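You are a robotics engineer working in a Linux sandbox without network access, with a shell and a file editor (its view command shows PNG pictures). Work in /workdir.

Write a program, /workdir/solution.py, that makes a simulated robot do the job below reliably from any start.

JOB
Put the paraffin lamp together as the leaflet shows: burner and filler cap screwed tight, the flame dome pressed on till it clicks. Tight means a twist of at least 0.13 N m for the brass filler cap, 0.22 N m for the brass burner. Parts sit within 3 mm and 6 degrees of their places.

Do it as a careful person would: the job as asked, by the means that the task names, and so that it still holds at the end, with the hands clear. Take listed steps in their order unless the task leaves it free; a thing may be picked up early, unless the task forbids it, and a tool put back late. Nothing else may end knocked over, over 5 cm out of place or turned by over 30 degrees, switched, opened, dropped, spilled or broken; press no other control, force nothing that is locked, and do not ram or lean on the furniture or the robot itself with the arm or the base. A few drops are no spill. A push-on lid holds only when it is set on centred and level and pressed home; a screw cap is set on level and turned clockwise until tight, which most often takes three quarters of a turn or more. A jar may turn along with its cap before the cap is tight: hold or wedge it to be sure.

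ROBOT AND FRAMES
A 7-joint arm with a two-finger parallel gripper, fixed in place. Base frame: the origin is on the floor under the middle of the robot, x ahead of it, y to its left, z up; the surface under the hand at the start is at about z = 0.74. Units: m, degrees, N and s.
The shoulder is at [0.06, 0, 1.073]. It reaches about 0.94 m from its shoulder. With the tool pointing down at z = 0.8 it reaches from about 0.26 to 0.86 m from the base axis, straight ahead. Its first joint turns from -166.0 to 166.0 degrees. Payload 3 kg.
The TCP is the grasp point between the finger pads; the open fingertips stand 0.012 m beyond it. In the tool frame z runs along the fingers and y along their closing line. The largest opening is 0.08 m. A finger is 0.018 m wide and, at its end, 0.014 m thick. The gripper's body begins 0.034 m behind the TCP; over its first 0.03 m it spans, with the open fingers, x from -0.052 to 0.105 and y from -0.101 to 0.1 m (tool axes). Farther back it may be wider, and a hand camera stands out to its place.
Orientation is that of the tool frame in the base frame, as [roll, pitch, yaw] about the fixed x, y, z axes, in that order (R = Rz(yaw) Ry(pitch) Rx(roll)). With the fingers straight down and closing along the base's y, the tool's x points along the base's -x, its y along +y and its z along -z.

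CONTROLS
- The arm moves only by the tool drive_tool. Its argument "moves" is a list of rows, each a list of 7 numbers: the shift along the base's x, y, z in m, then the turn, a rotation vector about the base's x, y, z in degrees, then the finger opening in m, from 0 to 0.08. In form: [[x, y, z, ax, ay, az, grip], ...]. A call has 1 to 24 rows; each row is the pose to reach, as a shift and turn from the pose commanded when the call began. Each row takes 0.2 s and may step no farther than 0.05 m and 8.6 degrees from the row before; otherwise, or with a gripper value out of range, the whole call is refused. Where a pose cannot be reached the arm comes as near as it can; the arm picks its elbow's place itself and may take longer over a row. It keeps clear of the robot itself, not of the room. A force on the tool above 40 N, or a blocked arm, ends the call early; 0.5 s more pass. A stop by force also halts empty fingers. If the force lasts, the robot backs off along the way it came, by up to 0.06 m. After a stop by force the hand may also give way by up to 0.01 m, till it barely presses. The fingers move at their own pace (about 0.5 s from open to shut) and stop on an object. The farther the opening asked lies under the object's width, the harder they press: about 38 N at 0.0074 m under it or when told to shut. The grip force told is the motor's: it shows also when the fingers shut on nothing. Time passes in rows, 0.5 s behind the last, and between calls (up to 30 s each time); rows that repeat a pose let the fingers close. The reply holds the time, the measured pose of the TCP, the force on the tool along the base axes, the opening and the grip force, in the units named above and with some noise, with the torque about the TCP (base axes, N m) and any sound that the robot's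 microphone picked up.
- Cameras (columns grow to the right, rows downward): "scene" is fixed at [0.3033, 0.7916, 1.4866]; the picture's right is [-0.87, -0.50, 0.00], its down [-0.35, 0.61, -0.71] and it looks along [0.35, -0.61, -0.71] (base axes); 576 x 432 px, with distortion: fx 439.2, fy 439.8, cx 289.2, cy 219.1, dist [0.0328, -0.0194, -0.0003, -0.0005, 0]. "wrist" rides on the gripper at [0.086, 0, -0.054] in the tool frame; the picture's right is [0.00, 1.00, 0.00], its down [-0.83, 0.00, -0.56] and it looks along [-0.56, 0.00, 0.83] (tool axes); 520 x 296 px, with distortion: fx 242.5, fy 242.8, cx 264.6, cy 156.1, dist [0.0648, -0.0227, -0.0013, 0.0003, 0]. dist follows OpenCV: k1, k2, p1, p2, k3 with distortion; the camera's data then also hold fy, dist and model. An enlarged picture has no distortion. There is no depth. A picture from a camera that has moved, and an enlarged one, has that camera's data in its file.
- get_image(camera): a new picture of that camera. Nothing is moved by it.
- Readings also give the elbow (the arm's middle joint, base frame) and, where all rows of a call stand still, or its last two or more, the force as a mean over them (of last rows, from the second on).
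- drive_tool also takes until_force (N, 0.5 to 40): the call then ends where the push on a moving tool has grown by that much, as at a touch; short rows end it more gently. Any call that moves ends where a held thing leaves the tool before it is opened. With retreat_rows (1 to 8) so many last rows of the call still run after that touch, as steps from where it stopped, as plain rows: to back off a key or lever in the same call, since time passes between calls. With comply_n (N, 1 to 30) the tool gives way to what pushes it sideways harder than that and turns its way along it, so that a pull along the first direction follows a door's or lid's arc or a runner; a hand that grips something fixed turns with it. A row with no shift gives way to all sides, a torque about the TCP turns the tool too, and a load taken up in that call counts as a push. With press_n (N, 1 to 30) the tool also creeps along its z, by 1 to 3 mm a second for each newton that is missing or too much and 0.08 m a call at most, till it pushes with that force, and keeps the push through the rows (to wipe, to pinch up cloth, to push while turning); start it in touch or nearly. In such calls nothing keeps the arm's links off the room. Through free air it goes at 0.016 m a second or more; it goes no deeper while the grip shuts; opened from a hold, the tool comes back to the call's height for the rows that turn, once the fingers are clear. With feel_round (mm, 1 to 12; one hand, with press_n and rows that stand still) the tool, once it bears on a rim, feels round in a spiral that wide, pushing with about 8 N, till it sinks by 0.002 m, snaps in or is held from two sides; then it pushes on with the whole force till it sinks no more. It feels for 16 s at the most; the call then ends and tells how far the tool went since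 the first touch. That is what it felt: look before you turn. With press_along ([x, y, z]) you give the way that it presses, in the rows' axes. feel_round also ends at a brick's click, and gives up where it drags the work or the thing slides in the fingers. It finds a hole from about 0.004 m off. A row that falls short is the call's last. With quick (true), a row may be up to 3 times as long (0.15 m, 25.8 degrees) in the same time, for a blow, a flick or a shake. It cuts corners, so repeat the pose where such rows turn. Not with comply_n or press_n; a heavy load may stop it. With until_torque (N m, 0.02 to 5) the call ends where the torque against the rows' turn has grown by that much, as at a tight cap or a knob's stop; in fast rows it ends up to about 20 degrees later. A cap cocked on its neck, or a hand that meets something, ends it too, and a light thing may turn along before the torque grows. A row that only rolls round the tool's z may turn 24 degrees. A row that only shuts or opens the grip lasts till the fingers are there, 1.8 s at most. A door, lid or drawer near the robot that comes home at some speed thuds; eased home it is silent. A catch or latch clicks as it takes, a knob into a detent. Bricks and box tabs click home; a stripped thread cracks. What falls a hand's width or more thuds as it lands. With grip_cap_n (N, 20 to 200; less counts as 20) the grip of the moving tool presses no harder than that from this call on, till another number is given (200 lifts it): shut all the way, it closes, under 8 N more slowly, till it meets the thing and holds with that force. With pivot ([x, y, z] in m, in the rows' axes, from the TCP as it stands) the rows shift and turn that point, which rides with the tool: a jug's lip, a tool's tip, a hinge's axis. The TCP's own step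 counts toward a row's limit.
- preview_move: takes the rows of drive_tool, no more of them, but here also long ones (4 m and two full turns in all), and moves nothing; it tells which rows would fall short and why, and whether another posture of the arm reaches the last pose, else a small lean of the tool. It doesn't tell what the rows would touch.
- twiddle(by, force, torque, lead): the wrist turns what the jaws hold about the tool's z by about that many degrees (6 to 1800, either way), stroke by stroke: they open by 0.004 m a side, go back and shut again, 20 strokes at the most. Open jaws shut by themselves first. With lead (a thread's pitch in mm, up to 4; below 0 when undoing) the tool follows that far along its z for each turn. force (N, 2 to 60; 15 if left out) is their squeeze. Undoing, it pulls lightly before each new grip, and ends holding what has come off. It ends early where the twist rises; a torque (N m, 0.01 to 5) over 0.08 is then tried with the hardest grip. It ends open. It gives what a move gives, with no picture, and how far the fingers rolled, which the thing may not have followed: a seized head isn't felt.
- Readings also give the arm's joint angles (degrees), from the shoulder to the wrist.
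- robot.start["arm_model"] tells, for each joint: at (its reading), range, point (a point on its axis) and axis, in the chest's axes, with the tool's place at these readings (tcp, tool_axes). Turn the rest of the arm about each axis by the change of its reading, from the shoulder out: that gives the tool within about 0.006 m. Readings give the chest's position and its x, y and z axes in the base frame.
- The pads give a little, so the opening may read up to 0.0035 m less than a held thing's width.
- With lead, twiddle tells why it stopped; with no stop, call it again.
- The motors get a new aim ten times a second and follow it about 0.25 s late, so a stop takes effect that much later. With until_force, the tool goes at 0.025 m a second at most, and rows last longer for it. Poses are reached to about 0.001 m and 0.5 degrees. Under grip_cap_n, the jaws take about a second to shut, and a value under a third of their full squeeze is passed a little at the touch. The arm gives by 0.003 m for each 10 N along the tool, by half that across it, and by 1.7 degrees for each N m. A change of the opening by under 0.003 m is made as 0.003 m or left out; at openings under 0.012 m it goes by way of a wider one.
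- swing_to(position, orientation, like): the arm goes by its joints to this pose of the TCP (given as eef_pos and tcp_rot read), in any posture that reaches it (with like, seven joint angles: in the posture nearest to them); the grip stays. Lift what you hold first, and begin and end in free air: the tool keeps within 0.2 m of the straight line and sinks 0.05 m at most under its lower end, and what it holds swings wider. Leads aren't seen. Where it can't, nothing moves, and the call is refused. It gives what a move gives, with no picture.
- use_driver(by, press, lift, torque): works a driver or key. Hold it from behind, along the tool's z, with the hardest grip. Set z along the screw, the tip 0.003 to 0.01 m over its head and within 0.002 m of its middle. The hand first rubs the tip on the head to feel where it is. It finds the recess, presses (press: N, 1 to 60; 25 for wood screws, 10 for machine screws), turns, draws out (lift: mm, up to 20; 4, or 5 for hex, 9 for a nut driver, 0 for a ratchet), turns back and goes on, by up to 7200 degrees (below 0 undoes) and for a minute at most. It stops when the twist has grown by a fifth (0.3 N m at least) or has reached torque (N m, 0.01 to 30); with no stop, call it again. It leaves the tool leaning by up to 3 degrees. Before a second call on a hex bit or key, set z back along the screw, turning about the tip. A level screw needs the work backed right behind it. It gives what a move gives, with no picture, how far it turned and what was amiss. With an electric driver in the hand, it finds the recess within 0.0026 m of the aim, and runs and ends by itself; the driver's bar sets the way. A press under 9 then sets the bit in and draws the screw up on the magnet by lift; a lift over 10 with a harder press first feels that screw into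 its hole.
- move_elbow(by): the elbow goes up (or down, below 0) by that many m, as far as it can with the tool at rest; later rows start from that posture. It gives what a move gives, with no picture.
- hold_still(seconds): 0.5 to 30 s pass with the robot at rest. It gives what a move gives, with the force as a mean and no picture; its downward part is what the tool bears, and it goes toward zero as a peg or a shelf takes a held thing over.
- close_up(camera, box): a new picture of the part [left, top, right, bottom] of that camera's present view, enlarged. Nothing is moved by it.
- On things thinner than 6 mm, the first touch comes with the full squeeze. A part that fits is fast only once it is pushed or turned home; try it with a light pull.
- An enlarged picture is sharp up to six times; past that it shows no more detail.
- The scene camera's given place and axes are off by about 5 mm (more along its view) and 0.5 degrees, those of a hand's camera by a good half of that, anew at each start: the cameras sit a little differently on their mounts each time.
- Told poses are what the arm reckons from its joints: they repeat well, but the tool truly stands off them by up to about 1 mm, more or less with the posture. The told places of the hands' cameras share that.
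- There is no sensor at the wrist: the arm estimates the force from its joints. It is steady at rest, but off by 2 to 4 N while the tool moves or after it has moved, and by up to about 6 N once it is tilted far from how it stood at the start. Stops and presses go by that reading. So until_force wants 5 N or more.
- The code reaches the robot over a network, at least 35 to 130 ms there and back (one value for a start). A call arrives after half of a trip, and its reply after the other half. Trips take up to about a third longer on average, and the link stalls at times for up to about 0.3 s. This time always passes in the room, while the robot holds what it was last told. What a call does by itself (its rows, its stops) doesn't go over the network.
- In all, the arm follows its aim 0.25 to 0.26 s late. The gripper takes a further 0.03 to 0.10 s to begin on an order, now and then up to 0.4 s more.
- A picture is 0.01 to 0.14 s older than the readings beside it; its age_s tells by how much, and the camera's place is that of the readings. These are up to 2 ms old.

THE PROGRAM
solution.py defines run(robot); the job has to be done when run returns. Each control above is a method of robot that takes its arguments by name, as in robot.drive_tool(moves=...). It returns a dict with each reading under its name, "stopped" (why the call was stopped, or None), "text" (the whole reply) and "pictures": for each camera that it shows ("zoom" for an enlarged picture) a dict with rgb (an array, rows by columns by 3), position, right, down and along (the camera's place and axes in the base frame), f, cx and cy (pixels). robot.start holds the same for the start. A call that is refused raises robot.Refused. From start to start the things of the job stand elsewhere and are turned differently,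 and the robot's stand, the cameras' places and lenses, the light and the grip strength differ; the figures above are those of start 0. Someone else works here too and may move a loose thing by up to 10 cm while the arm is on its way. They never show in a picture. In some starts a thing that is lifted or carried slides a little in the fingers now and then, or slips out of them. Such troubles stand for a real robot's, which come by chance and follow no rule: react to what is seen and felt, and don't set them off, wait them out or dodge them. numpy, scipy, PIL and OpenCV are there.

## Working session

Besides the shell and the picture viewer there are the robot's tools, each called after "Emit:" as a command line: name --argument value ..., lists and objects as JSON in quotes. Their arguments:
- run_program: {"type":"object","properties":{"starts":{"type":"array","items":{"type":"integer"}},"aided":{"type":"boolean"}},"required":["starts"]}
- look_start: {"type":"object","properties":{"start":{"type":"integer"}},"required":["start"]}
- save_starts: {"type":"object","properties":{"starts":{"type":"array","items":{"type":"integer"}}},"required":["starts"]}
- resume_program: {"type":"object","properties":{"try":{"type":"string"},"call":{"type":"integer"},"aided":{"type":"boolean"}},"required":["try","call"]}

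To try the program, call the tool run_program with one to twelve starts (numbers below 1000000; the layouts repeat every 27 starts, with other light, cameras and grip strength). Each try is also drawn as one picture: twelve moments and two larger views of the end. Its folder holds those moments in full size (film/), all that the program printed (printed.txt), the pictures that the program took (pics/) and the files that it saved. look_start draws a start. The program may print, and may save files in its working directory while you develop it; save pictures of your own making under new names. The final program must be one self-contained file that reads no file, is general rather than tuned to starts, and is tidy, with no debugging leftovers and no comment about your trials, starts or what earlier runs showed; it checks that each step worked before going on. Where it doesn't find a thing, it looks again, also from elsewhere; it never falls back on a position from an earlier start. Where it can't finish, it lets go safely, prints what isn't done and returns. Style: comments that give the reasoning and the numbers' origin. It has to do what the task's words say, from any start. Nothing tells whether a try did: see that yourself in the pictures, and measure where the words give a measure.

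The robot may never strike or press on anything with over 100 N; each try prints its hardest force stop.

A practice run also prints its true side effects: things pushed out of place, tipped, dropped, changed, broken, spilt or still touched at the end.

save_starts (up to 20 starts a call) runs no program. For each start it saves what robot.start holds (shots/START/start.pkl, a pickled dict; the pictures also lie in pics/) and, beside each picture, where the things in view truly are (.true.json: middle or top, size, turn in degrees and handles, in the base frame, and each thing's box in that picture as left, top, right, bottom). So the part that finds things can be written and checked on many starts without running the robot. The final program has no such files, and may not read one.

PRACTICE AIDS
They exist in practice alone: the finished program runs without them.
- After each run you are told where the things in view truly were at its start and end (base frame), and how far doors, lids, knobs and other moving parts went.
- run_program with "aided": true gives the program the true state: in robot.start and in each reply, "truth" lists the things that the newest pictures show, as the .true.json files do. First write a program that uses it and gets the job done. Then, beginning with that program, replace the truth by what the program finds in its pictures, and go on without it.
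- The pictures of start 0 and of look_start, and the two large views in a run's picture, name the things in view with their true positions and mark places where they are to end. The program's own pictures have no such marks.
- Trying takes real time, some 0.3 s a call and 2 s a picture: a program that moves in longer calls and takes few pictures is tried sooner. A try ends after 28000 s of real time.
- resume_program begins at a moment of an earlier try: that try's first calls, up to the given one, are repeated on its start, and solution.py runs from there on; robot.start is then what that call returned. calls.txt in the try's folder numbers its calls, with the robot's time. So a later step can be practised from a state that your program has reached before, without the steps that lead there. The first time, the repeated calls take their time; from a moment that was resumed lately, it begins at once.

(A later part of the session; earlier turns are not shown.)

```bash
cd /workdir && ls && wc -l src/*.py dev/hooks.py && cat src/a_shapes.py
```

```text
dev
pics
runs
shots
solution.py
src
start0
  309 src/a_shapes.py
  218 src/b_arm.py
  289 src/c_vision.py
  141 src/d_find.py
  106 src/e_plan.py
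  463 src/f_job.py
   92 dev/hooks.py
 1618 total
"""Puts the paraffin lamp together in the leaflet's order.

All parts are solids of revolution. They are found and measured by laying their outlines over the
edges in the pictures. Each one is measured on the table, again in the fingers and again on the
lamp, because the fits leave only about 0.7 mm of play and things may be moved or may slide.

Units are m, degrees and N, unless a number is marked as mm.
"""
import itertools

import cv2
import numpy as np
from scipy.spatial.transform import Rotation

MM = 0.001
TABLE = 0.74
UP = np.array([0.0, 0.0, 1.0])


class Trouble(Exception):
    """A step did not work; the text says what was seen or felt."""


def turn(vector):
    """The matrix (or matrices) of a rotation vector in degrees."""
    return Rotation.from_rotvec(np.array(vector, float), degrees=True).as_matrix()


def unit(v):
    return v / np.maximum(np.linalg.norm(v, axis=-1, keepdims=True), 1e-12)


def swing(a, b):
    """The shortest rotation vector, in degrees, that takes the unit vector a to b."""
    axis = np.cross(a, b)
    size = np.linalg.norm(axis)
    if size < 1e-9:
        axis = np.cross(a, np.eye(3)[np.argmin(np.abs(a))])
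    return unit(axis) * np.degrees(np.arctan2(size, a @ b))


def grid(*axes):
    """Every combination of the values given for each column."""
    return np.stack(np.meshgrid(*axes, indexing="ij"), -1).reshape(-1, len(axes)).astype(float)


def span(half, step):
    """Values from -half to half, with 0 among them."""
    count = int(round(half / step))
    return np.arange(-count, count + 1) * step


class Pose:
    """A frame. A part's frame has its origin in the middle of its foot and z up its axis."""

    def __init__(self, p, R=np.eye(3)):
        self.p, self.R = np.array(p, float), R

    def __mul__(self, other):
        return Pose(self.out(other.p), self.R @ other.R)

    def out(self, points):
        return points @ self.R.T + self.p

    def into(self, points):
        return (points - self.p) @ self.R

    def inverse(self):
        return Pose(-self.p @ self.R, self.R.T)

    def moved(self, change, about):
        """Shifted by change[:3] and turned by change[3:], in the axes of the frame `about`."""
        return about * Pose(change[:3], turn(change[3:])) * about.inverse() * self

    @property
    def axis(self):
        return self.R[:, 2]

    @property
    def tilt(self):
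        return np.degrees(np.arccos(np.clip(self.R[2, 2], -1, 1)))


# ---------------------------------------------------------------------------------------------
# The parts

SOFT = False  # marks a corner of a profile that shows no edge of its own


class Shape:
    """A solid of revolution, from the (radius, height) corners of its cross-section in mm."""

    def __init__(self, *loops, glass=False):
        self.glass = glass
        corners = [np.array([c[:2] for c in loop]) * MM for loop in loops]
        self.start = np.vstack(corners)
        self.end = np.vstack([np.roll(c, -1, 0) for c in corners])
        self.circles = [np.array(c) * MM for loop in loops for c in loop if len(c) == 2 and c[0]]
        self.radius, self.height = self.start.max(0)
        self.middle = UP * self.height / 2
        self.reach = np.hypot(self.radius, self.height / 2)
        self.skin = np.vstack([self.ring(r, z, 24)[0] for r, z in self.start])
        self.faces = np.vstack([self.ring(r, z, 16)[0] for r, z in (self.start + self.end) / 2])
        self.dense = np.vstack([self.ring(r, z, 24)[0] for a, b in zip(self.start, self.end)
                                for r, z in np.linspace(a, b, int(np.hypot(*(b - a)) / MM * 2) + 2)])

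    @staticmethod
    def ring(r, z, count):
        angle = np.arange(count) * 2 * np.pi / count
        c, s = np.cos(angle), np.sin(angle)
        return np.c_[r * c, r * s, np.full(count, z)], np.c_[-s, c, 0 * c]

    def outline(self, eye):
        """Points and tangents of the edges and side contours that show from eye (own frame)."""
        pieces = [self.ring(r, z, int(32 + r / MM)) for r, z in self.circles]
        bearing, distance = np.arctan2(eye[1], eye[0]), np.hypot(eye[0], eye[1]) + 1e-9
        spacing = max(1.5 * MM, self.reach / 25)
        for (r0, z0), (r1, z1) in zip(self.start, self.end):
            if z1 <= z0:
                continue
            # A line of sight grazes a cone where it lies in the cone's tangent plane.
            graze = (r0 + (r1 - r0) / (z1 - z0) * (eye[2] - z0)) / distance
            count = int(np.hypot(r1 - r0, z1 - z0) / spacing)
            if abs(graze) > 0.95 or not count:
                continue
            for angle in bearing + np.array([-1, 1]) * np.arccos(graze):
                out = np.array([np.cos(angle), np.sin(angle), 0])
                a, b = out * r0 + UP * z0, out * r1 + UP * z1
                share = (np.arange(count)[:, None] + 0.5) / count
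                pieces.append((a + share * (b - a), np.tile(unit(b - a), (count, 1))))
        points, tangents = (np.vstack(piece) for piece in zip(*pieces))
        shown = ~self.hides(points + np.c_[unit(points[:, :2]), 0 * points[:, 2]] * 2e-5, eye)
        return points[shown], tangents[shown]

    def hides(self, points, eye):
        """Whether this solid lies between each point and the eye (own frame)."""
        if self.glass:
            return np.zeros(len(points), bool)
        way = unit(eye - points)
        (x, y, z), (dx, dy, dz) = (points + way * 0.3 * MM).T[..., None], way.T[..., None]
        (r0, z0), (r1, z1) = self.start.T, self.end.T
        flat = z0 == z1
        rise = np.where(flat, 1, z1 - z0)
        slope = (r1 - r0) / rise
        r = r0 + slope * (z - z0)
        a = dx * dx + dy * dy - (slope * dz) ** 2
        b = x * dx + y * dy - r * slope * dz
        c = x * x + y * y - r * r
        with np.errstate(all="ignore"):
            t = (z0 - z) / dz
            across = np.hypot(x + t * dx, y + t * dy)
            hit = flat & (t > 0) & ((across - r0) * (across - r1) <= 0)
            for sign in (-1, 1):
                t = (sign * np.sqrt(b * b - a * c) - b) / a
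                share = (z + t * dz - z0) / rise
                hit |= ~flat & (t > 0) & (share >= 0) & (share <= 1)
        return hit.any(1)

    def gaps(self, pose):
        """A function for the distance of points from the thing, taken as solid down to the table."""
        middle = pose.out(self.middle)

        def cells(points):  # a chart in mm: height over the table, distance from the middle
            aside = np.hypot(points[..., 0] - middle[0], points[..., 1] - middle[1])
            return (np.clip((points[..., 2] - TABLE) / MM + 0.5, 0, 499).astype(int),
                    np.clip(aside / MM + 0.5, 0, 299).astype(int))

        tops = np.full(300, -1)
        np.maximum.at(tops, *cells(pose.out(self.dense))[::-1])
        free = (np.arange(500)[:, None] > tops).astype(np.uint8)
        chart = cv2.distanceTransform(free, cv2.DIST_L2, 5) * MM
        return lambda points: chart[cells(points)]


class Slab:
    """A rectangle that is seen by its rim and is solid so many mm under and over its face."""

    def __init__(self, length, width, under, over):
        self.box = np.array([(-length / 2, -width / 2, -under), (length / 2, width / 2, over)]) * MM
        self.skin = np.array([(1, 1, 0), (-1, 1, 0), (-1, -1, 0), (1, -1, 0)]) * self.box[1]
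        self.faces = grid(span(0.8, 0.1), span(0.8, 0.1), [1]) * self.box[1] + UP * 0.1 * MM
        self.middle, self.reach = np.zeros(3), np.linalg.norm(self.box[1])

    def outline(self, eye):
        sides = np.roll(self.skin, -1, 0) - self.skin
        points = self.skin + np.linspace(0.01, 0.99, 40)[:, None, None] * sides
        return points.transpose(1, 0, 2).reshape(-1, 3), np.repeat(unit(sides), 40, 0)

    def hides(self, points, eye):
        return box_hides(self.box, points, eye)

    def gaps(self, pose):
        def gap(points):
            points = pose.into(points)
            return np.linalg.norm(points - np.clip(points, *self.box), axis=-1)
        return gap


def box_hides(box, points, eye):
    ends = (box - eye)[:, None] / (points - eye + 1e-12)
    enter, leave = ends.min(0).max(1), ends.max(0).min(1)
    return (enter < leave) & (enter < 1) & (leave > 0)


def washer(inner, outer, height):
    return [(inner, 0), (outer, 0), (outer, height), (inner, height)]


class Part:
    """A thing on the table and what is known of its place.

    tint: its colour against the grey table, as logarithms: red to green, blue to green, lightness.
    seat: height of its foot over the tank's foot on the finished lamp.
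    entry: that height where it first meets what it is put over or into.
    proud: how far over its seat it comes to rest before it is screwed or pressed home.
    width, low: what the fingers span, and how far over its foot their tips stay.
    side: how far from its axis it is gripped. squeeze: how far under its width the fingers aim.
    The lengths are given in mm.
    """

    def __init__(self, name, shape, tint, seat=0, entry=0, proud=0, width=0, low=0, side=0,
                 squeeze=6):
        self.name, self.shape, self.tint = name, shape, np.array(tint)
        self.seat, self.entry, self.proud, self.width, self.low, self.side, self.squeeze = (
            np.array([seat, entry, proud, width, low, side, squeeze]) * MM)
        self.pose = None
        self.on_lamp = False
        self.fell = False  # it may lie any way up
        self.doubted = False

    @property
    def middle(self):
        return self.pose.out(self.shape.middle)

    @property
    def skin(self):
        return self.pose.out(self.shape.skin)


BRASS, WOOD, GREY = (0.35, -0.95, -0.8), (0.18, -0.37, 0.05), (0, 0, 0)


class Kit:
    """The things on the table. Their profiles were measured in enlarged pictures, to 0.2 mm."""

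    def __init__(self):
        self.tank = Part("tank", Shape([
            (0, 0), (65.5, 0), (65.5, 4, SOFT), (30, 25, SOFT), (68.6, 46, SOFT), (70.9, 60, SOFT),
            (70, 76, SOFT), (67.9, 80), (12.97, 80), (12.97, 92.7), (11.8, 94), (7.9, 94),
            (6.7, 92.75), (6.7, 50, SOFT), (0, 50)]), (-0.15, -0.3, -0.5))
        self.filler = Part("filler neck", Shape([
            (0, 0), (7.95, 0), (7.95, 12.8), (6.75, 14, SOFT), (5.75, 14), (0, 14)]), BRASS, seat=80)
        self.red = Part("red washer", Shape(washer(8.5, 13.5, 4)), (0.92, -0.1, -0.4),
                        seat=80, entry=94, width=27, low=0.4, squeeze=1)
        self.cap = Part("filler cap", Shape([
            (8.5, 0), (12.5, 0), (12.5, 15.2, SOFT), (11.85, 16), (0, 16), (0, 13), (8.5, 13, SOFT)]),
            (0.25, -0.82, -0.5), seat=84, entry=94, proud=4.5, width=25, low=3)
        self.wick = Part("wick tube", Shape([
            (0, 0), (5.7, 0), (5.7, 28.3), (5.85, 28.4, SOFT), (5.85, 40.1, SOFT), (10.85, 40.1),
            (10.85, 43.1), (5.85, 43.1), (5.85, 70.2), (4.4, 71, SOFT), (4.4, 75), (0, 75)]),
            (0.1, -0.25, -0.3), seat=54, entry=94, width=11.7, low=46)
        self.cork = Part("cork washer", Shape(washer(13.6, 21, 4)), WOOD,
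                         seat=80, entry=129, width=42, low=0.4, squeeze=3)
        self.burner = Part("burner", Shape([
            (13.5, 0), (21, 0), (21, 20), (14, 20, SOFT), (14, 32.7), (12.8, 34), (6.7, 34),
            (6.7, 16, SOFT), (13.5, 16, SOFT)]), BRASS, seat=84, entry=129, proud=6, width=28, low=22.5)
        self.ring = Part("shade ring", Shape(
            [(58, 0), (68.9, 0), (68.9, 14), (65.6, 14), (65.6, 3.7, SOFT), (58, 3.7)],
            washer(14.6, 27, 3.7)), (0.08, -0.09, -1.45),
            seat=104, entry=129, width=3.3, low=4.7, side=67.25)
        self.holder = Part("chimney holder", Shape([
            (14.7, 0), (28, 0), (28, 16), (25.3, 16), (23.7, 14.4), (23.7, 4, SOFT), (14.7, 4)]),
            BRASS, seat=108, entry=129, width=56, low=1.8)
        self.dome = Part("flame dome", Shape([
            (14, 0), (16.05, 0), (16.05, 15.9), (11, 22), (6.7, 22), (6.7, 14, SOFT),
            (14, 14, SOFT)]), GREY, seat=118, entry=129, proud=1.6, width=32, low=7.5)
        self.chimney = Part("glass chimney", Shape([
            (20, 0, SOFT), (22.8, 0), (22.2, 15, SOFT), (27.2, 38, SOFT), (25.2, 55, SOFT),
            (19.9, 80, SOFT), (18.95, 140), (16.5, 140)], glass=True), (-0.05, 0, 0.15),
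            seat=112, entry=134, width=38.2, low=113, squeeze=3)
        self.shade = Part("shade", Shape([
            (62, 0, SOFT), (64.9, 0), (63.9, 20, SOFT), (58.5, 38, SOFT), (50.7, 58, SOFT),
            (34, 73, SOFT), (28.5, 77.6), (28.5, 98), (25.3, 98), (25.3, 78)]), (-0.05, 0, 0.45),
            seat=108, entry=252, width=57, low=79.5)
        # These three only have to be kept clear of.
        self.block = Part("wick block", Shape([
            (6.5, 0, SOFT), (26, 0), (26, 46), (7.55, 46), (6.5, 45, SOFT)]), WOOD)
        self.board = Part("washer board", Slab(110, 56, 4, 9), WOOD)
        self.leaflet = Part("leaflet", Slab(297, 420, 150, 0), (0, 0, 0.4))

        self.order = [self.red, self.cap, self.wick, self.cork, self.burner, self.ring,
                      self.holder, self.dome, self.chimney, self.shade]
        self.base = {self.red: self.filler, self.cap: self.filler, self.wick: self.tank,
                     self.cork: self.tank, self.burner: self.tank, self.ring: self.burner,
                     self.holder: self.burner, self.dome: self.burner, self.chimney: self.holder,
                     self.shade: self.ring}
        # Large before small: what has been found cannot be taken for something else.
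        self.all = [self.tank, self.filler, self.leaflet, self.shade, self.ring, self.chimney,
                    self.block, self.holder, self.cork, self.board, self.burner, self.dome,
                    self.wick, self.cap, self.red]
        self.tank.on_lamp = self.filler.on_lamp = True

    def placed(self, but=None):
        """The things whose place is known."""
        return [part for part in self.all if part.pose is not None and part is not but]

    def seat_of(self, part):
        base = self.base[part]
        return base.pose.p + UP * (part.seat - base.seat)
```

```bash
cd /workdir && cat src/b_arm.py src/c_vision.py
```

```text
# ---------------------------------------------------------------------------------------------
# The arm
#
# A stance is the tool's pose as [x, y, z, yaw, lean about x, lean about y]. The lean is taken in
# the yawed frame, so a held part stays upright while the yaw changes, and the yaw is not wrapped,
# so it tells how far the wrist is wound up.

DOWN = np.diag([-1.0, 1.0, -1.0])  # the tool's axes with the fingers down and no yaw
TIP = 0.012                        # the fingertips stand this far beyond the TCP
PAD = 0.009                        # half the side of the square pads
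PAD_MIDDLE = np.array([0, 0, TIP - PAD])
OPEN = 0.08


def attitude(stance):
    stance = np.asarray(stance)
    lean = np.concatenate([stance[..., 4:6], 0 * stance[..., :1]], -1)
    return turn(stance[..., 3:4] * UP) @ turn(lean) @ DOWN


def tool_pose(stance):
    return Pose(stance[:3], attitude(stance))


def raised(stance, by):
    return stance + np.array([0, 0, by, 0, 0, 0])


def hand_boxes(opening):
    """The hand as boxes (low corner, high corner) in the tool frame; the first four are fingers.

    The sizes are from the robot's data and from side pictures of the hand.
    """
    y = opening / 2 / MM
    fingers = [[(-9, y, -6), (9, y + 14, 12)], [(-10.5, y + 8, -34), (10.5, y + 26, -6)]]
    fingers += [[(a[0], -b[1], a[2]), (b[0], -a[1], b[2])] for a, b in fingers]
    rest = [[(-19, -102, -60), (19, 102, -34)], [(-30, -104, -125), (30, 104, -60)],  # body
            [(-53, -14, -80), (-26, 14, -38)],                                       # side box
            [(20, -10, -92), (75, 10, -64)], [(72, -22, -80), (108, 22, -42)]]       # camera
    return np.array(fingers + rest) * MM


def box_skin(boxes, spacing=9 * MM):
    """Points on the faces of the boxes."""
    points = []
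    for low, high in boxes:
        inside = grid(*[np.linspace(a, b, int((b - a) / spacing) + 2) for a, b in zip(low, high)])
        points.append(inside[(np.isclose(inside, low) | np.isclose(inside, high)).any(1)])
    return np.vstack(points)


class Linkage:
    """The arm's joints, to tell beforehand what it reaches and where its links will be."""

    def __init__(self, start):
        model, chest = start["arm_model"], np.array(start["chest position"])
        self.at = np.array(model["at"])
        self.range = np.array(model["range"])
        self.points = np.array(model["point"]) + chest
        self.axes = unit(np.array(model["axis"]))
        self.tool = Pose(np.array(model["tcp"]) + chest,
                         Rotation.from_matrix(np.array(model["tool_axes"]).T).as_matrix())
        self.shoulder = self.points[0]

    def polar(self, p):
        """Bearing and level distance of points from the shoulder."""
        x, y = p[..., 0] - self.shoulder[0], p[..., 1] - self.shoulder[1]
        return np.degrees(np.arctan2(y, x)), np.hypot(x, y)

    def place(self, bearing, radius, z):
        angle = np.radians(bearing)
        return np.stack(np.broadcast_arrays(self.shoulder[0] + radius * np.cos(angle),
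                                            self.shoulder[1] + radius * np.sin(angle), z), -1)

    def spare(self, angles):
        """How far the joint that is nearest to its end can still turn."""
        return np.minimum(angles - self.range[:, 0], self.range[:, 1] - angles).min(1)

    def forward(self, angles):
        R, shift = np.tile(np.eye(3), (len(angles), 1, 1)), np.zeros((len(angles), 3))
        points, axes = [], []
        for point, axis, change in zip(self.points, self.axes, (angles - self.at).T):
            points.append(R @ point + shift)
            axes.append(R @ axis)
            R = R @ turn(change[:, None] * axis)
            shift = points[-1] - R @ point
        return np.stack(points, 1), np.stack(axes, 1), R @ self.tool.p + shift, R @ self.tool.R

    def solve(self, stances):
        """Joint angles with the elbow up, the joints' places, and whether each stance is met."""
        goal = attitude(stances)
        bearing = self.polar(stances)[0]
        angles = np.tile([0.0, 25, 0, 105, 0, 50, 0], (len(stances), 1))
        angles[:, 0], angles[:, 6] = bearing, bearing - stances[:, 3]
        ease = np.array([1, 1, 0.2, 1, 1, 1, 1])  # the third joint swings the elbow aside
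        for _ in range(30):
            points, axes, p, R = self.forward(angles)
            # A turn is weighed as the shift that it makes at 0.3 m.
            twist = Rotation.from_matrix(goal @ R.transpose(0, 2, 1)).as_rotvec()
            miss = np.c_[stances[:, :3] - p, 0.3 * twist]
            J = np.concatenate([np.cross(axes, p[:, None] - points), 0.3 * axes], 2) * ease[:, None]
            step = J @ np.linalg.solve(J.transpose(0, 2, 1) @ J + 1e-4 * np.eye(6), miss[..., None])
            step = np.degrees(step[..., 0]) * ease
            angles += step / np.maximum(1, np.abs(step).max(1, keepdims=True) / 20)
            angles[:, 3] = np.maximum(angles[:, 3], 33)  # the arm is straight at 27 degrees
        return angles, points, (np.linalg.norm(miss, axis=1) < 0.5 * MM) & (self.spare(angles) > 8)


class Arm:
    """Moves the tool and keeps the newest readings.

    Rows count from the commanded pose, `aim`. The measured pose only hunts around it by about
    0.4 mm, so the aim is kept by adding up the moves and is merely trimmed by the readings.
    """

    def __init__(self, robot):
        self.robot = robot
        self.linkage = Linkage(robot.start)
        self.grip = OPEN
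        self.held = None     # the part in the fingers
        self.in_hand = None  # its pose in the tool frame
        self.heard = []
        self.take_over(robot.start)

    def note(self, reply):
        self.reply = reply
        self.opening, self.joints = reply["opening"], np.array(reply["joint angles"])
        R = Rotation.from_euler("xyz", reply["tcp_rot"], degrees=True).as_matrix()
        self.tool = Pose(reply["eef_pos"], R)
        lean = swing((R @ DOWN)[2], UP)
        level = R @ DOWN @ turn(-lean)
        yaw = np.degrees(np.arctan2(level[1, 0], level[0, 0]))
        wound = self.linkage.polar(self.tool.p)[0] - self.joints[6]
        yaw += 360 * round((wound - yaw) / 360)
        self.stance = np.r_[self.tool.p, yaw, lean[:2]]
        self.heard += [line for line in reply["text"].splitlines() if line.startswith("heard")]
        if self.held:
            self.held.pose = self.tool * self.in_hand
        return reply

    def take_over(self, reply):
        """Starts the aim anew after a move that the robot steered by itself."""
        self.note(reply)
        self.aim, self.trims = self.stance, 1
        return reply

    def trim(self):
        """Averages the readings into the aim. Only in free air: a touch bends the arm."""
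        miss = self.stance - self.aim
        miss[3] = (miss[3] + 180) % 360 - 180
        far = np.linalg.norm(miss[:3]) > 2 * MM or np.abs(miss[3:]).max() > 1.5
        self.trims = 1 if far else min(self.trims + 1, 10)
        self.aim = self.stance - miss * (1 - 1 / self.trims)

    def send(self, stances, **options):
        """One call of drive_tool through the given stances."""
        stances, start = np.array(stances), self.aim
        turns = Rotation.from_matrix(attitude(stances) @ attitude(start).T).as_rotvec(degrees=True)
        rows = np.c_[stances[:, :3] - start[:3], turns, np.full(len(stances), self.grip)]
        reply = self.robot.drive_tool(moves=rows.tolist(), **options)
        if reply["stopped"]:
            return self.take_over(reply)
        self.aim = stances[-1]
        return self.note(reply)

    def press(self, force, stances=None, **options):
        """Pushes down with that force, standing still or through the stances, and eases off."""
        stances = [self.aim] * 6 if stances is None else stances
        reply = self.send(stances, press_n=force, press_along=[0, 0, -1], **options)
        if not reply["stopped"]:
            # The robot has crept down by itself, and the arm is bent by 0.3 mm for each newton.
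            self.aim = np.r_[self.aim[:2], self.stance[2] - 0.3 * MM * force, self.aim[3:]]
            self.send([raised(self.aim, 0.3 * MM * force)])
        return reply

    def feel_round(self, force):
        """Lets the robot search for the hole under the held part, in a spiral of 3 mm."""
        self.take_over(self.send([self.aim] * 4, press_n=force, press_along=[0, 0, -1], feel_round=3))

    def rolls(self, yaw, step=20):
        """Stances that only roll the upright tool to that yaw."""
        count = int(abs(yaw - self.aim[3]) / step) + 1
        return np.linspace(self.aim, np.r_[self.aim[:3], yaw, self.aim[4:]], count + 1)[1:]

    def follow(self, path, pace=0.04, **options):
        """Goes along the path, easing in and out; pace is the longest row. Tells if it got there."""
        path = np.vstack([self.aim, path])
        steps = np.diff(path, axis=0)
        rows = np.maximum(np.linalg.norm(steps[:, :3], axis=1) / pace,
                          (abs(steps[:, 3]) + np.linalg.norm(steps[:, 4:], axis=1)) / 7.5)
        marks = np.r_[0, np.cumsum(rows + 1e-9)]
        count = int(marks[-1]) + 3
        speed = np.minimum(np.minimum(np.arange(count), np.arange(count)[::-1]) + 1, 3)
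        reached = np.cumsum(speed) / speed.sum() * marks[-1]
        stances = np.stack([np.interp(reached, marks, column) for column in path.T], 1)
        for piece in np.array_split(stances, -(-count // 21)):  # under half a turn to a call
            if self.send(piece, **options)["stopped"]:
                return False
        return True

    def go(self, stance, pace=0.04, **options):
        return self.follow([stance], pace, **options)

    def feel(self, stance, pace=1.2 * MM, force=6):
        """Goes on slowly and stops at a touch; under 5 N the force estimate itself would stop it."""
        return self.go(stance, pace, until_force=force)

    def fingers(self, opening):
        self.grip = float(np.clip(opening, 0, OPEN))
        self.send([self.aim] * 2)

    def lift_elbow(self):
        """The elbow wanders aside as the tool turns; the plans count on it being up."""
        planned = self.linkage.solve(self.stance[None])[1][0, 3]
        if np.linalg.norm(planned - self.reply["elbow"]) > 0.08:
            self.take_over(self.robot.move_elbow(by=0.3))


# ---------------------------------------------------------------------------------------------
# Seeing

class View:
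    """An undistorted picture with its camera; tool is the tool's pose if it is the wrist's."""

    def __init__(self, picture, camera, grey, tool=None, opening=OPEN):
        self.rgb, self.grey = picture["rgb"], grey
        self.f, self.centre = picture["f"], np.array([picture["cx"], picture["cy"]])
        self.camera, self.tool, self.opening = camera, tool, opening
        self.size = np.array(self.rgb.shape[1::-1])
        # The root makes edges in shadow count about as much as those in the light.
        self.tone = np.sqrt(self.rgb.astype(np.float32))
        self.smooth = cv2.GaussianBlur(self.tone, (0, 0), 0.8)
        self.fields = {}

    def project(self, points):
        v = self.camera.into(points)
        return self.centre + self.f * v[..., :2] / np.maximum(v[..., 2:], 1e-3)

    def inside(self, pixels, border=2):
        return ((pixels >= border) & (pixels <= self.size - 1 - border)).all(-1)

    def scale(self, point):
        """Pixels per metre at a point."""
        return self.f / max(self.camera.into(point)[2], 0.02)

    def normals(self, points, tangents):
        along = unit(self.project(points + tangents * 1e-4) - self.project(points))
        return np.stack([-along[..., 1], along[..., 0]], -1)

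    def behind_fingers(self, points):
        hidden = np.zeros(len(points), bool)
        if self.tool is not None:
            for box in hand_boxes(self.opening)[:4] + np.array([[-0.4], [0.4]]) * MM:
                hidden |= box_hides(box, self.tool.into(points), self.tool.into(self.camera.p))
        return hidden

    def outline(self, shape, pose, others=()):
        """The points and tangents of the shape's outline that this picture can show."""
        points, tangents = shape.outline(pose.into(self.camera.p))
        points, tangents = pose.out(points), tangents @ pose.R.T
        shown = self.inside(self.project(points)) & ~self.behind_fingers(points)
        middle = pose.out(shape.middle)
        sight = unit(middle - self.camera.p)
        for other in others:
            aside = np.linalg.norm(np.cross(other.middle - middle, sight))
            if aside < other.shape.reach + shape.reach:
                shown &= ~other.shape.hides(other.pose.into(points), other.pose.into(self.camera.p))
        return points[shown], tangents[shown]

    def cover(self, shape, pose, others=()):
        """The share of the outline that is neither hidden nor out of the picture."""
        whole = len(shape.outline(pose.into(self.camera.p))[0])
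        return len(self.outline(shape, pose, others)[0]) / max(whole, 1)

    def likeness(self, part, pose):
        """From 0 to 1: how well the colour there suits the part, give or take light and shadow."""
        faces = part.shape.faces
        faces = pose.out(faces[~part.shape.hides(faces, pose.into(self.camera.p))])
        pixels = self.project(faces)
        u, v = np.rint(pixels[self.inside(pixels) & ~self.behind_fingers(faces)]).astype(int).T
        if len(u) < 5:
            return 0.0
        red, green, blue = np.log((self.rgb[v, u] + 4.0) / self.grey).T
        tint = np.median([red - green, blue - green, (red + green + blue) / 3], 1)
        return 1 / (1 + (((tint - part.tint) / [0.3, 0.35, 1.0]) ** 4).sum())

    def field(self, slack):
        """Each pixel's edge direction as (cos, sin) of twice its angle, spread over slack pixels.

        Its length levels off at 1 for clear edges, so faint ones count nearly as much as strong
        ones, and grain and crossing edges cancel out.
        """
        level = max(0, int(round(2 * np.log2(max(slack, 1e-3)))))
        if level not in self.fields:
            slack = 2 ** (level / 2)
            tone = cv2.GaussianBlur(self.tone, (0, 0), 0.7 + 0.15 * slack)
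            gx, gy = cv2.Sobel(tone, -1, 1, 0), cv2.Sobel(tone, -1, 0, 1)
            xx, yy, xy = (gx * gx).sum(2), (gy * gy).sum(2), (gx * gy).sum(2)
            grain = np.percentile((xx + yy)[::3, ::3], 40)
            field = np.dstack([xx - yy, 2 * xy]) / (xx + yy + 10 * grain + 0.05)[..., None]
            self.fields[level] = cv2.GaussianBlur(field.astype(np.float32), (0, 0), 0.6 * slack)
        return self.fields[level]

    def agreement(self, pixels, normals, slack):
        """How well edges run through the pixels with these normals: the mean, from -1 to 1."""
        u, v = np.moveaxis(np.clip(np.rint(pixels), 0, self.size - 1).astype(int), -1, 0)
        field, (nx, ny) = self.field(slack)[v, u], np.moveaxis(normals, -1, 0)
        score = field[..., 0] * (nx * nx - ny * ny) + field[..., 1] * 2 * nx * ny
        return (score * self.inside(pixels)).mean(-1)

    def edges(self, points, tangents, reach):
        """Seeks the edge within reach pixels across the outline at each point.

        Gives its offset, its weight from 0 to 1, and how the offset changes as the point shifts.
        """
        pixels, normals = self.project(points), self.normals(points, tangents)
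        steps = span(reach + 1, 0.5)
        across = pixels[:, None] + steps[:, None] * normals[:, None]
        strip = 0
        for aside in (-2, 0, 2):
            at = (across + aside * normals[:, None, ::-1] * [-1, 1]).astype(np.float32)
            strip = strip + cv2.remap(self.smooth, at, None, cv2.INTER_LINEAR,
                                      borderMode=cv2.BORDER_REPLICATE) / 3
        slope, steps = np.linalg.norm(strip[:, 2:] - strip[:, :-2], axis=2), steps[2:-2]
        before, here, after = slope[:, :-2], slope[:, 1:-1], slope[:, 2:]
        peaks = here * ((here >= before) & (here > after))
        best = np.argmax(np.sqrt(peaks) * np.exp(-1.4 * (steps / reach) ** 2), 1)
        best = np.arange(len(points)), best
        bend = np.minimum(before - 2 * here + after, -1e-6)[best]
        offset = steps[best[1]] + 0.25 * np.clip((before - after)[best] / bend, -2, 2)
        v = self.camera.into(points)
        pull = np.c_[normals, -(normals * v[:, :2]).sum(1) / v[:, 2]] * self.f / v[:, 2:]
        return offset, np.clip(peaks[best] / 0.2 - 0.25, 0, 1), pull @ self.camera.R.T


def stitch(tiles):
    """Blends a square of enlargements, listed from the top left to the bottom right."""
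    first, middle, last = tiles[0], tiles[len(tiles) // 2], tiles[-1]
    centre = first.centre * middle.f / first.f - 8  # a border where the lens leaves gaps
    size = (centre + (last.size - last.centre) * middle.f / last.f - 8).astype(int).tolist()
    total = 0
    for tile in tiles:
        weight = np.outer(*map(np.hanning, tile.size[::-1]))[..., None]
        scale = middle.f / tile.f
        layers = np.dstack([tile.rgb * weight, weight]).astype(np.float32)
        total = total + cv2.warpAffine(layers, np.c_[np.eye(2) * scale, centre - scale * tile.centre], size)
    rgb = (total[..., :3] / np.maximum(total[..., 3:], 1e-12)).astype(np.uint8)
    picture = {"rgb": rgb, "f": middle.f, "cx": centre[0], "cy": centre[1]}
    return View(picture, middle.camera, middle.grey, middle.tool, middle.opening)


def leverage(pull, points, about):
    """Pixels of offset per metre of shift and per degree of turn in the frame `about`."""
    return np.c_[pull @ about.R, np.cross(points - about.p, pull) @ about.R * np.pi / 180]


def adjust(J, offset, weight, sigma, so_far):
    """A robust least-squares step, held back by the spread sigma expected of each unknown."""
    step = np.zeros(J.shape[1])
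    for _ in range(8):
        # Neighbouring points share their errors, so each counts for a quarter.
        w = 0.25 * weight / (1 + ((offset - J @ step) / 0.8) ** 2)
        step = np.linalg.solve((J.T * w) @ J + np.diag(1 / sigma ** 2),
                               (J.T * w) @ offset - so_far / sigma ** 2)
    return step


def scan(shape, pose, about, view, changes, slack, others=()):
    """Scores the outline for each of the changes of pose; slack is their spacing in metres."""
    points, tangents = view.outline(shape, pose, others)
    if len(points) < 12:
        return np.zeros(len(changes))
    keep = np.linspace(0, len(points) - 1, min(len(points), 160)).astype(int)
    points, tangents = points[keep], tangents[keep]
    normals = view.normals(points, tangents)
    if changes[:, 3:].any():
        points = about.out(about.into(points) @ turn(changes[:, 3:]).transpose(0, 2, 1))
    pixels = view.project(points + (changes[:, :3] @ about.R.T)[:, None])
    return view.agreement(pixels, normals, 0.6 * slack * view.scale(pose.p))


def fit(shape, pose, about, views, sigma, search=(0,) * 6, others=()):
    """Lays the shape over the pictures. Gives its pose and the share of its outline on edges.

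    sigma and search hold, for the shifts and turns in the frame `about`, the expected error and
    the range that is combed first on ever finer grids.
    """
    sigma, search = np.maximum(sigma, 1e-7), np.array(search, float)
    metres = np.r_[1, 1, 1, [np.radians(shape.reach)] * 3]  # what a unit of each moves the outline
    pixel = 1 / max(view.scale(pose.p) for view in views)
    while (search * metres).max() > 1.5 * pixel:
        slack = max(pixel, 0.1 * MM)
        while np.prod(2 * np.round(search * metres / slack) + 1) > 5000:
            slack *= 1.2
        changes = grid(*[span(half, step) for half, step in zip(search, slack / metres)])
        score = sum(scan(shape, pose, about, view, changes, slack, others) for view in views)
        pose = pose.moved(changes[score.argmax()], about)
        if slack <= max(1.5 * pixel, 0.1 * MM):
            break
        search = np.minimum(search / 2, 1.5 * slack / metres)
    start, change, share = pose, np.zeros(6), 0.0
    for reach in (4, 3, 2, 2):
        rows = []
        for view in views:
            points, tangents = view.outline(shape, pose, others)
            if len(points):
                offset, weight, pull = view.edges(points, tangents, reach)
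                rows.append(np.c_[leverage(pull, points, about), offset, weight])
        if sum(map(len, rows)) < 25:
            return pose, 0.0
        rows = np.vstack(rows)
        share = np.mean((np.abs(rows[:, 6]) < 1) * np.minimum(2 * rows[:, 7], 1))
        change = change + adjust(rows[:, :6], rows[:, 6], rows[:, 7], sigma, change)
        pose = start.moved(change, about)
    return pose, share


class Eyes:
    """Takes the pictures and knows where the wrist camera truly sits."""

    def __init__(self, robot, arm):
        self.robot, self.arm = robot, arm
        self.lenses = robot.start["pictures"]
        self.told_mount = arm.tool.inverse() * self.told(self.lenses["wrist"])
        self.mount = self.told_mount
        # Each camera starts with mostly the grey table in view, which gives its colour cast.
        self.grey = {name: np.median(lens["rgb"], (0, 1)) for name, lens in self.lenses.items()}

    @staticmethod
    def told(picture):
        axes = np.array([picture["right"], picture["down"], picture["along"]]).T
        return Pose(picture["position"], Rotation.from_matrix(axes).as_matrix())

    def take(self, camera, box=None):
        """A view of the box in that camera's picture; enlargements come free of distortion."""
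        height, width = self.lenses[camera]["rgb"].shape[:2]
        box = [0, 0, width, height] if box is None else [int(round(edge)) for edge in box]
        if camera == "scene":
            picture = self.robot.close_up(camera=camera, box=box)["pictures"]["zoom"]
            return View(picture, self.told(picture), self.grey[camera])
        # A picture is older than the pose told with it, and the arm now and then creeps by half
        # a millimetre, so only a picture counts before which the tool has stood still.
        for _ in range(4):
            picture = self.robot.close_up(camera=camera, box=box)["pictures"]["zoom"]
            before, tool = self.arm.tool, self.told(picture) * self.told_mount.inverse()
            self.arm.tool = tool
            if np.linalg.norm(tool.p - before.p) < 0.22 * MM:
                break
        return View(picture, tool * self.mount, self.grey[camera], tool, self.arm.opening)

    def panorama(self):
        """The wrist camera's whole view, put together from nine overlapping enlargements."""
        size = np.array(self.lenses["wrist"]["rgb"].shape[1::-1])
        tiles = [self.take("wrist", np.r_[corner, corner + 5] * np.tile(size, 2) / 13)
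                 for corner in grid([0, 4, 8], [0, 4, 8])]
        return stitch(tiles)

    def zoom(self, points, margin, camera="wrist"):
        """A view that holds the points with a margin in metres, enlarged up to six times."""
        lens = self.lenses[camera]
        size = np.array(lens["rgb"].shape[1::-1])
        v = (self.arm.tool * self.mount if camera == "wrist" else self.told(lens)).into(points)
        depth = np.maximum(v[:, 2:], 0.02)
        flat = np.clip(v[:, :2] / depth, -1.2, 1.2)
        r2 = (flat ** 2).sum(1, keepdims=True)
        flat = flat * (1 + lens["dist"][0] * r2 + lens["dist"][1] * r2 ** 2)
        pixels, border = lens["f"] * flat + [lens["cx"], lens["cy"]], lens["f"] * margin / depth
        low = np.clip((pixels - border).min(0), 0, size)
        high = np.clip((pixels + border).max(0), 0, size)
        half = size / 2 * np.clip(((high - low) / size).max(), 1 / 6, 1)
        middle = np.clip((low + high) / 2, half, size - half)
        return self.take(camera, np.r_[middle - half, middle + half])

    def calibrate(self, parts, views):
        """Solves for the camera's mount and the parts' places from views on all sides of them."""
        about, start, places = self.mount, self.mount, [part.pose for part in parts]
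        # The mount is off by about 3 mm and 0.3 degrees.
        sigma = np.r_[[4 * MM] * 3, [0.5] * 3, [10 * MM] * 3 * len(parts)]
        change = np.zeros(len(sigma))
        for first in (True, False, False, False, False):
            rows = []
            for view, (k, part) in itertools.product(views, enumerate(parts)):
                pose = part.pose
                if first:  # until the mount is known, each picture has to be matched by itself
                    pose, share = fit(part.shape, pose, Pose(part.middle), [view],
                                      [5 * MM] * 3 + [0] * 3, [14 * MM] * 2 + [3 * MM, 0, 0, 0])
                    if share < 0.4:
                        continue
                points, tangents = view.outline(part.shape, pose)
                if len(points):
                    offset, weight, pull = view.edges(points, tangents, 3)
                    J = np.zeros((len(points), len(sigma)))
                    J[:, :6] = -leverage(pull, points, view.tool * about)
                    J[:, 6 + 3 * k:9 + 3 * k] = pull
                    rows.append(np.c_[J, offset + pull @ (pose.p - part.pose.p), weight])
            if not rows:
                return 0.0
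            rows = np.vstack(rows)
            change += adjust(rows[:, :-2], rows[:, -2], rows[:, -1], sigma, change)
            self.mount = start.moved(change[:6], about)
            for view in views:
                view.camera = view.tool * self.mount
            for part, place, shift in zip(parts, places, change[6:].reshape(-1, 3)):
                part.pose = Pose(place.p + shift)
        return np.mean((np.abs(rows[:, -2]) < 1.5) * np.minimum(2 * rows[:, -1], 1))
```

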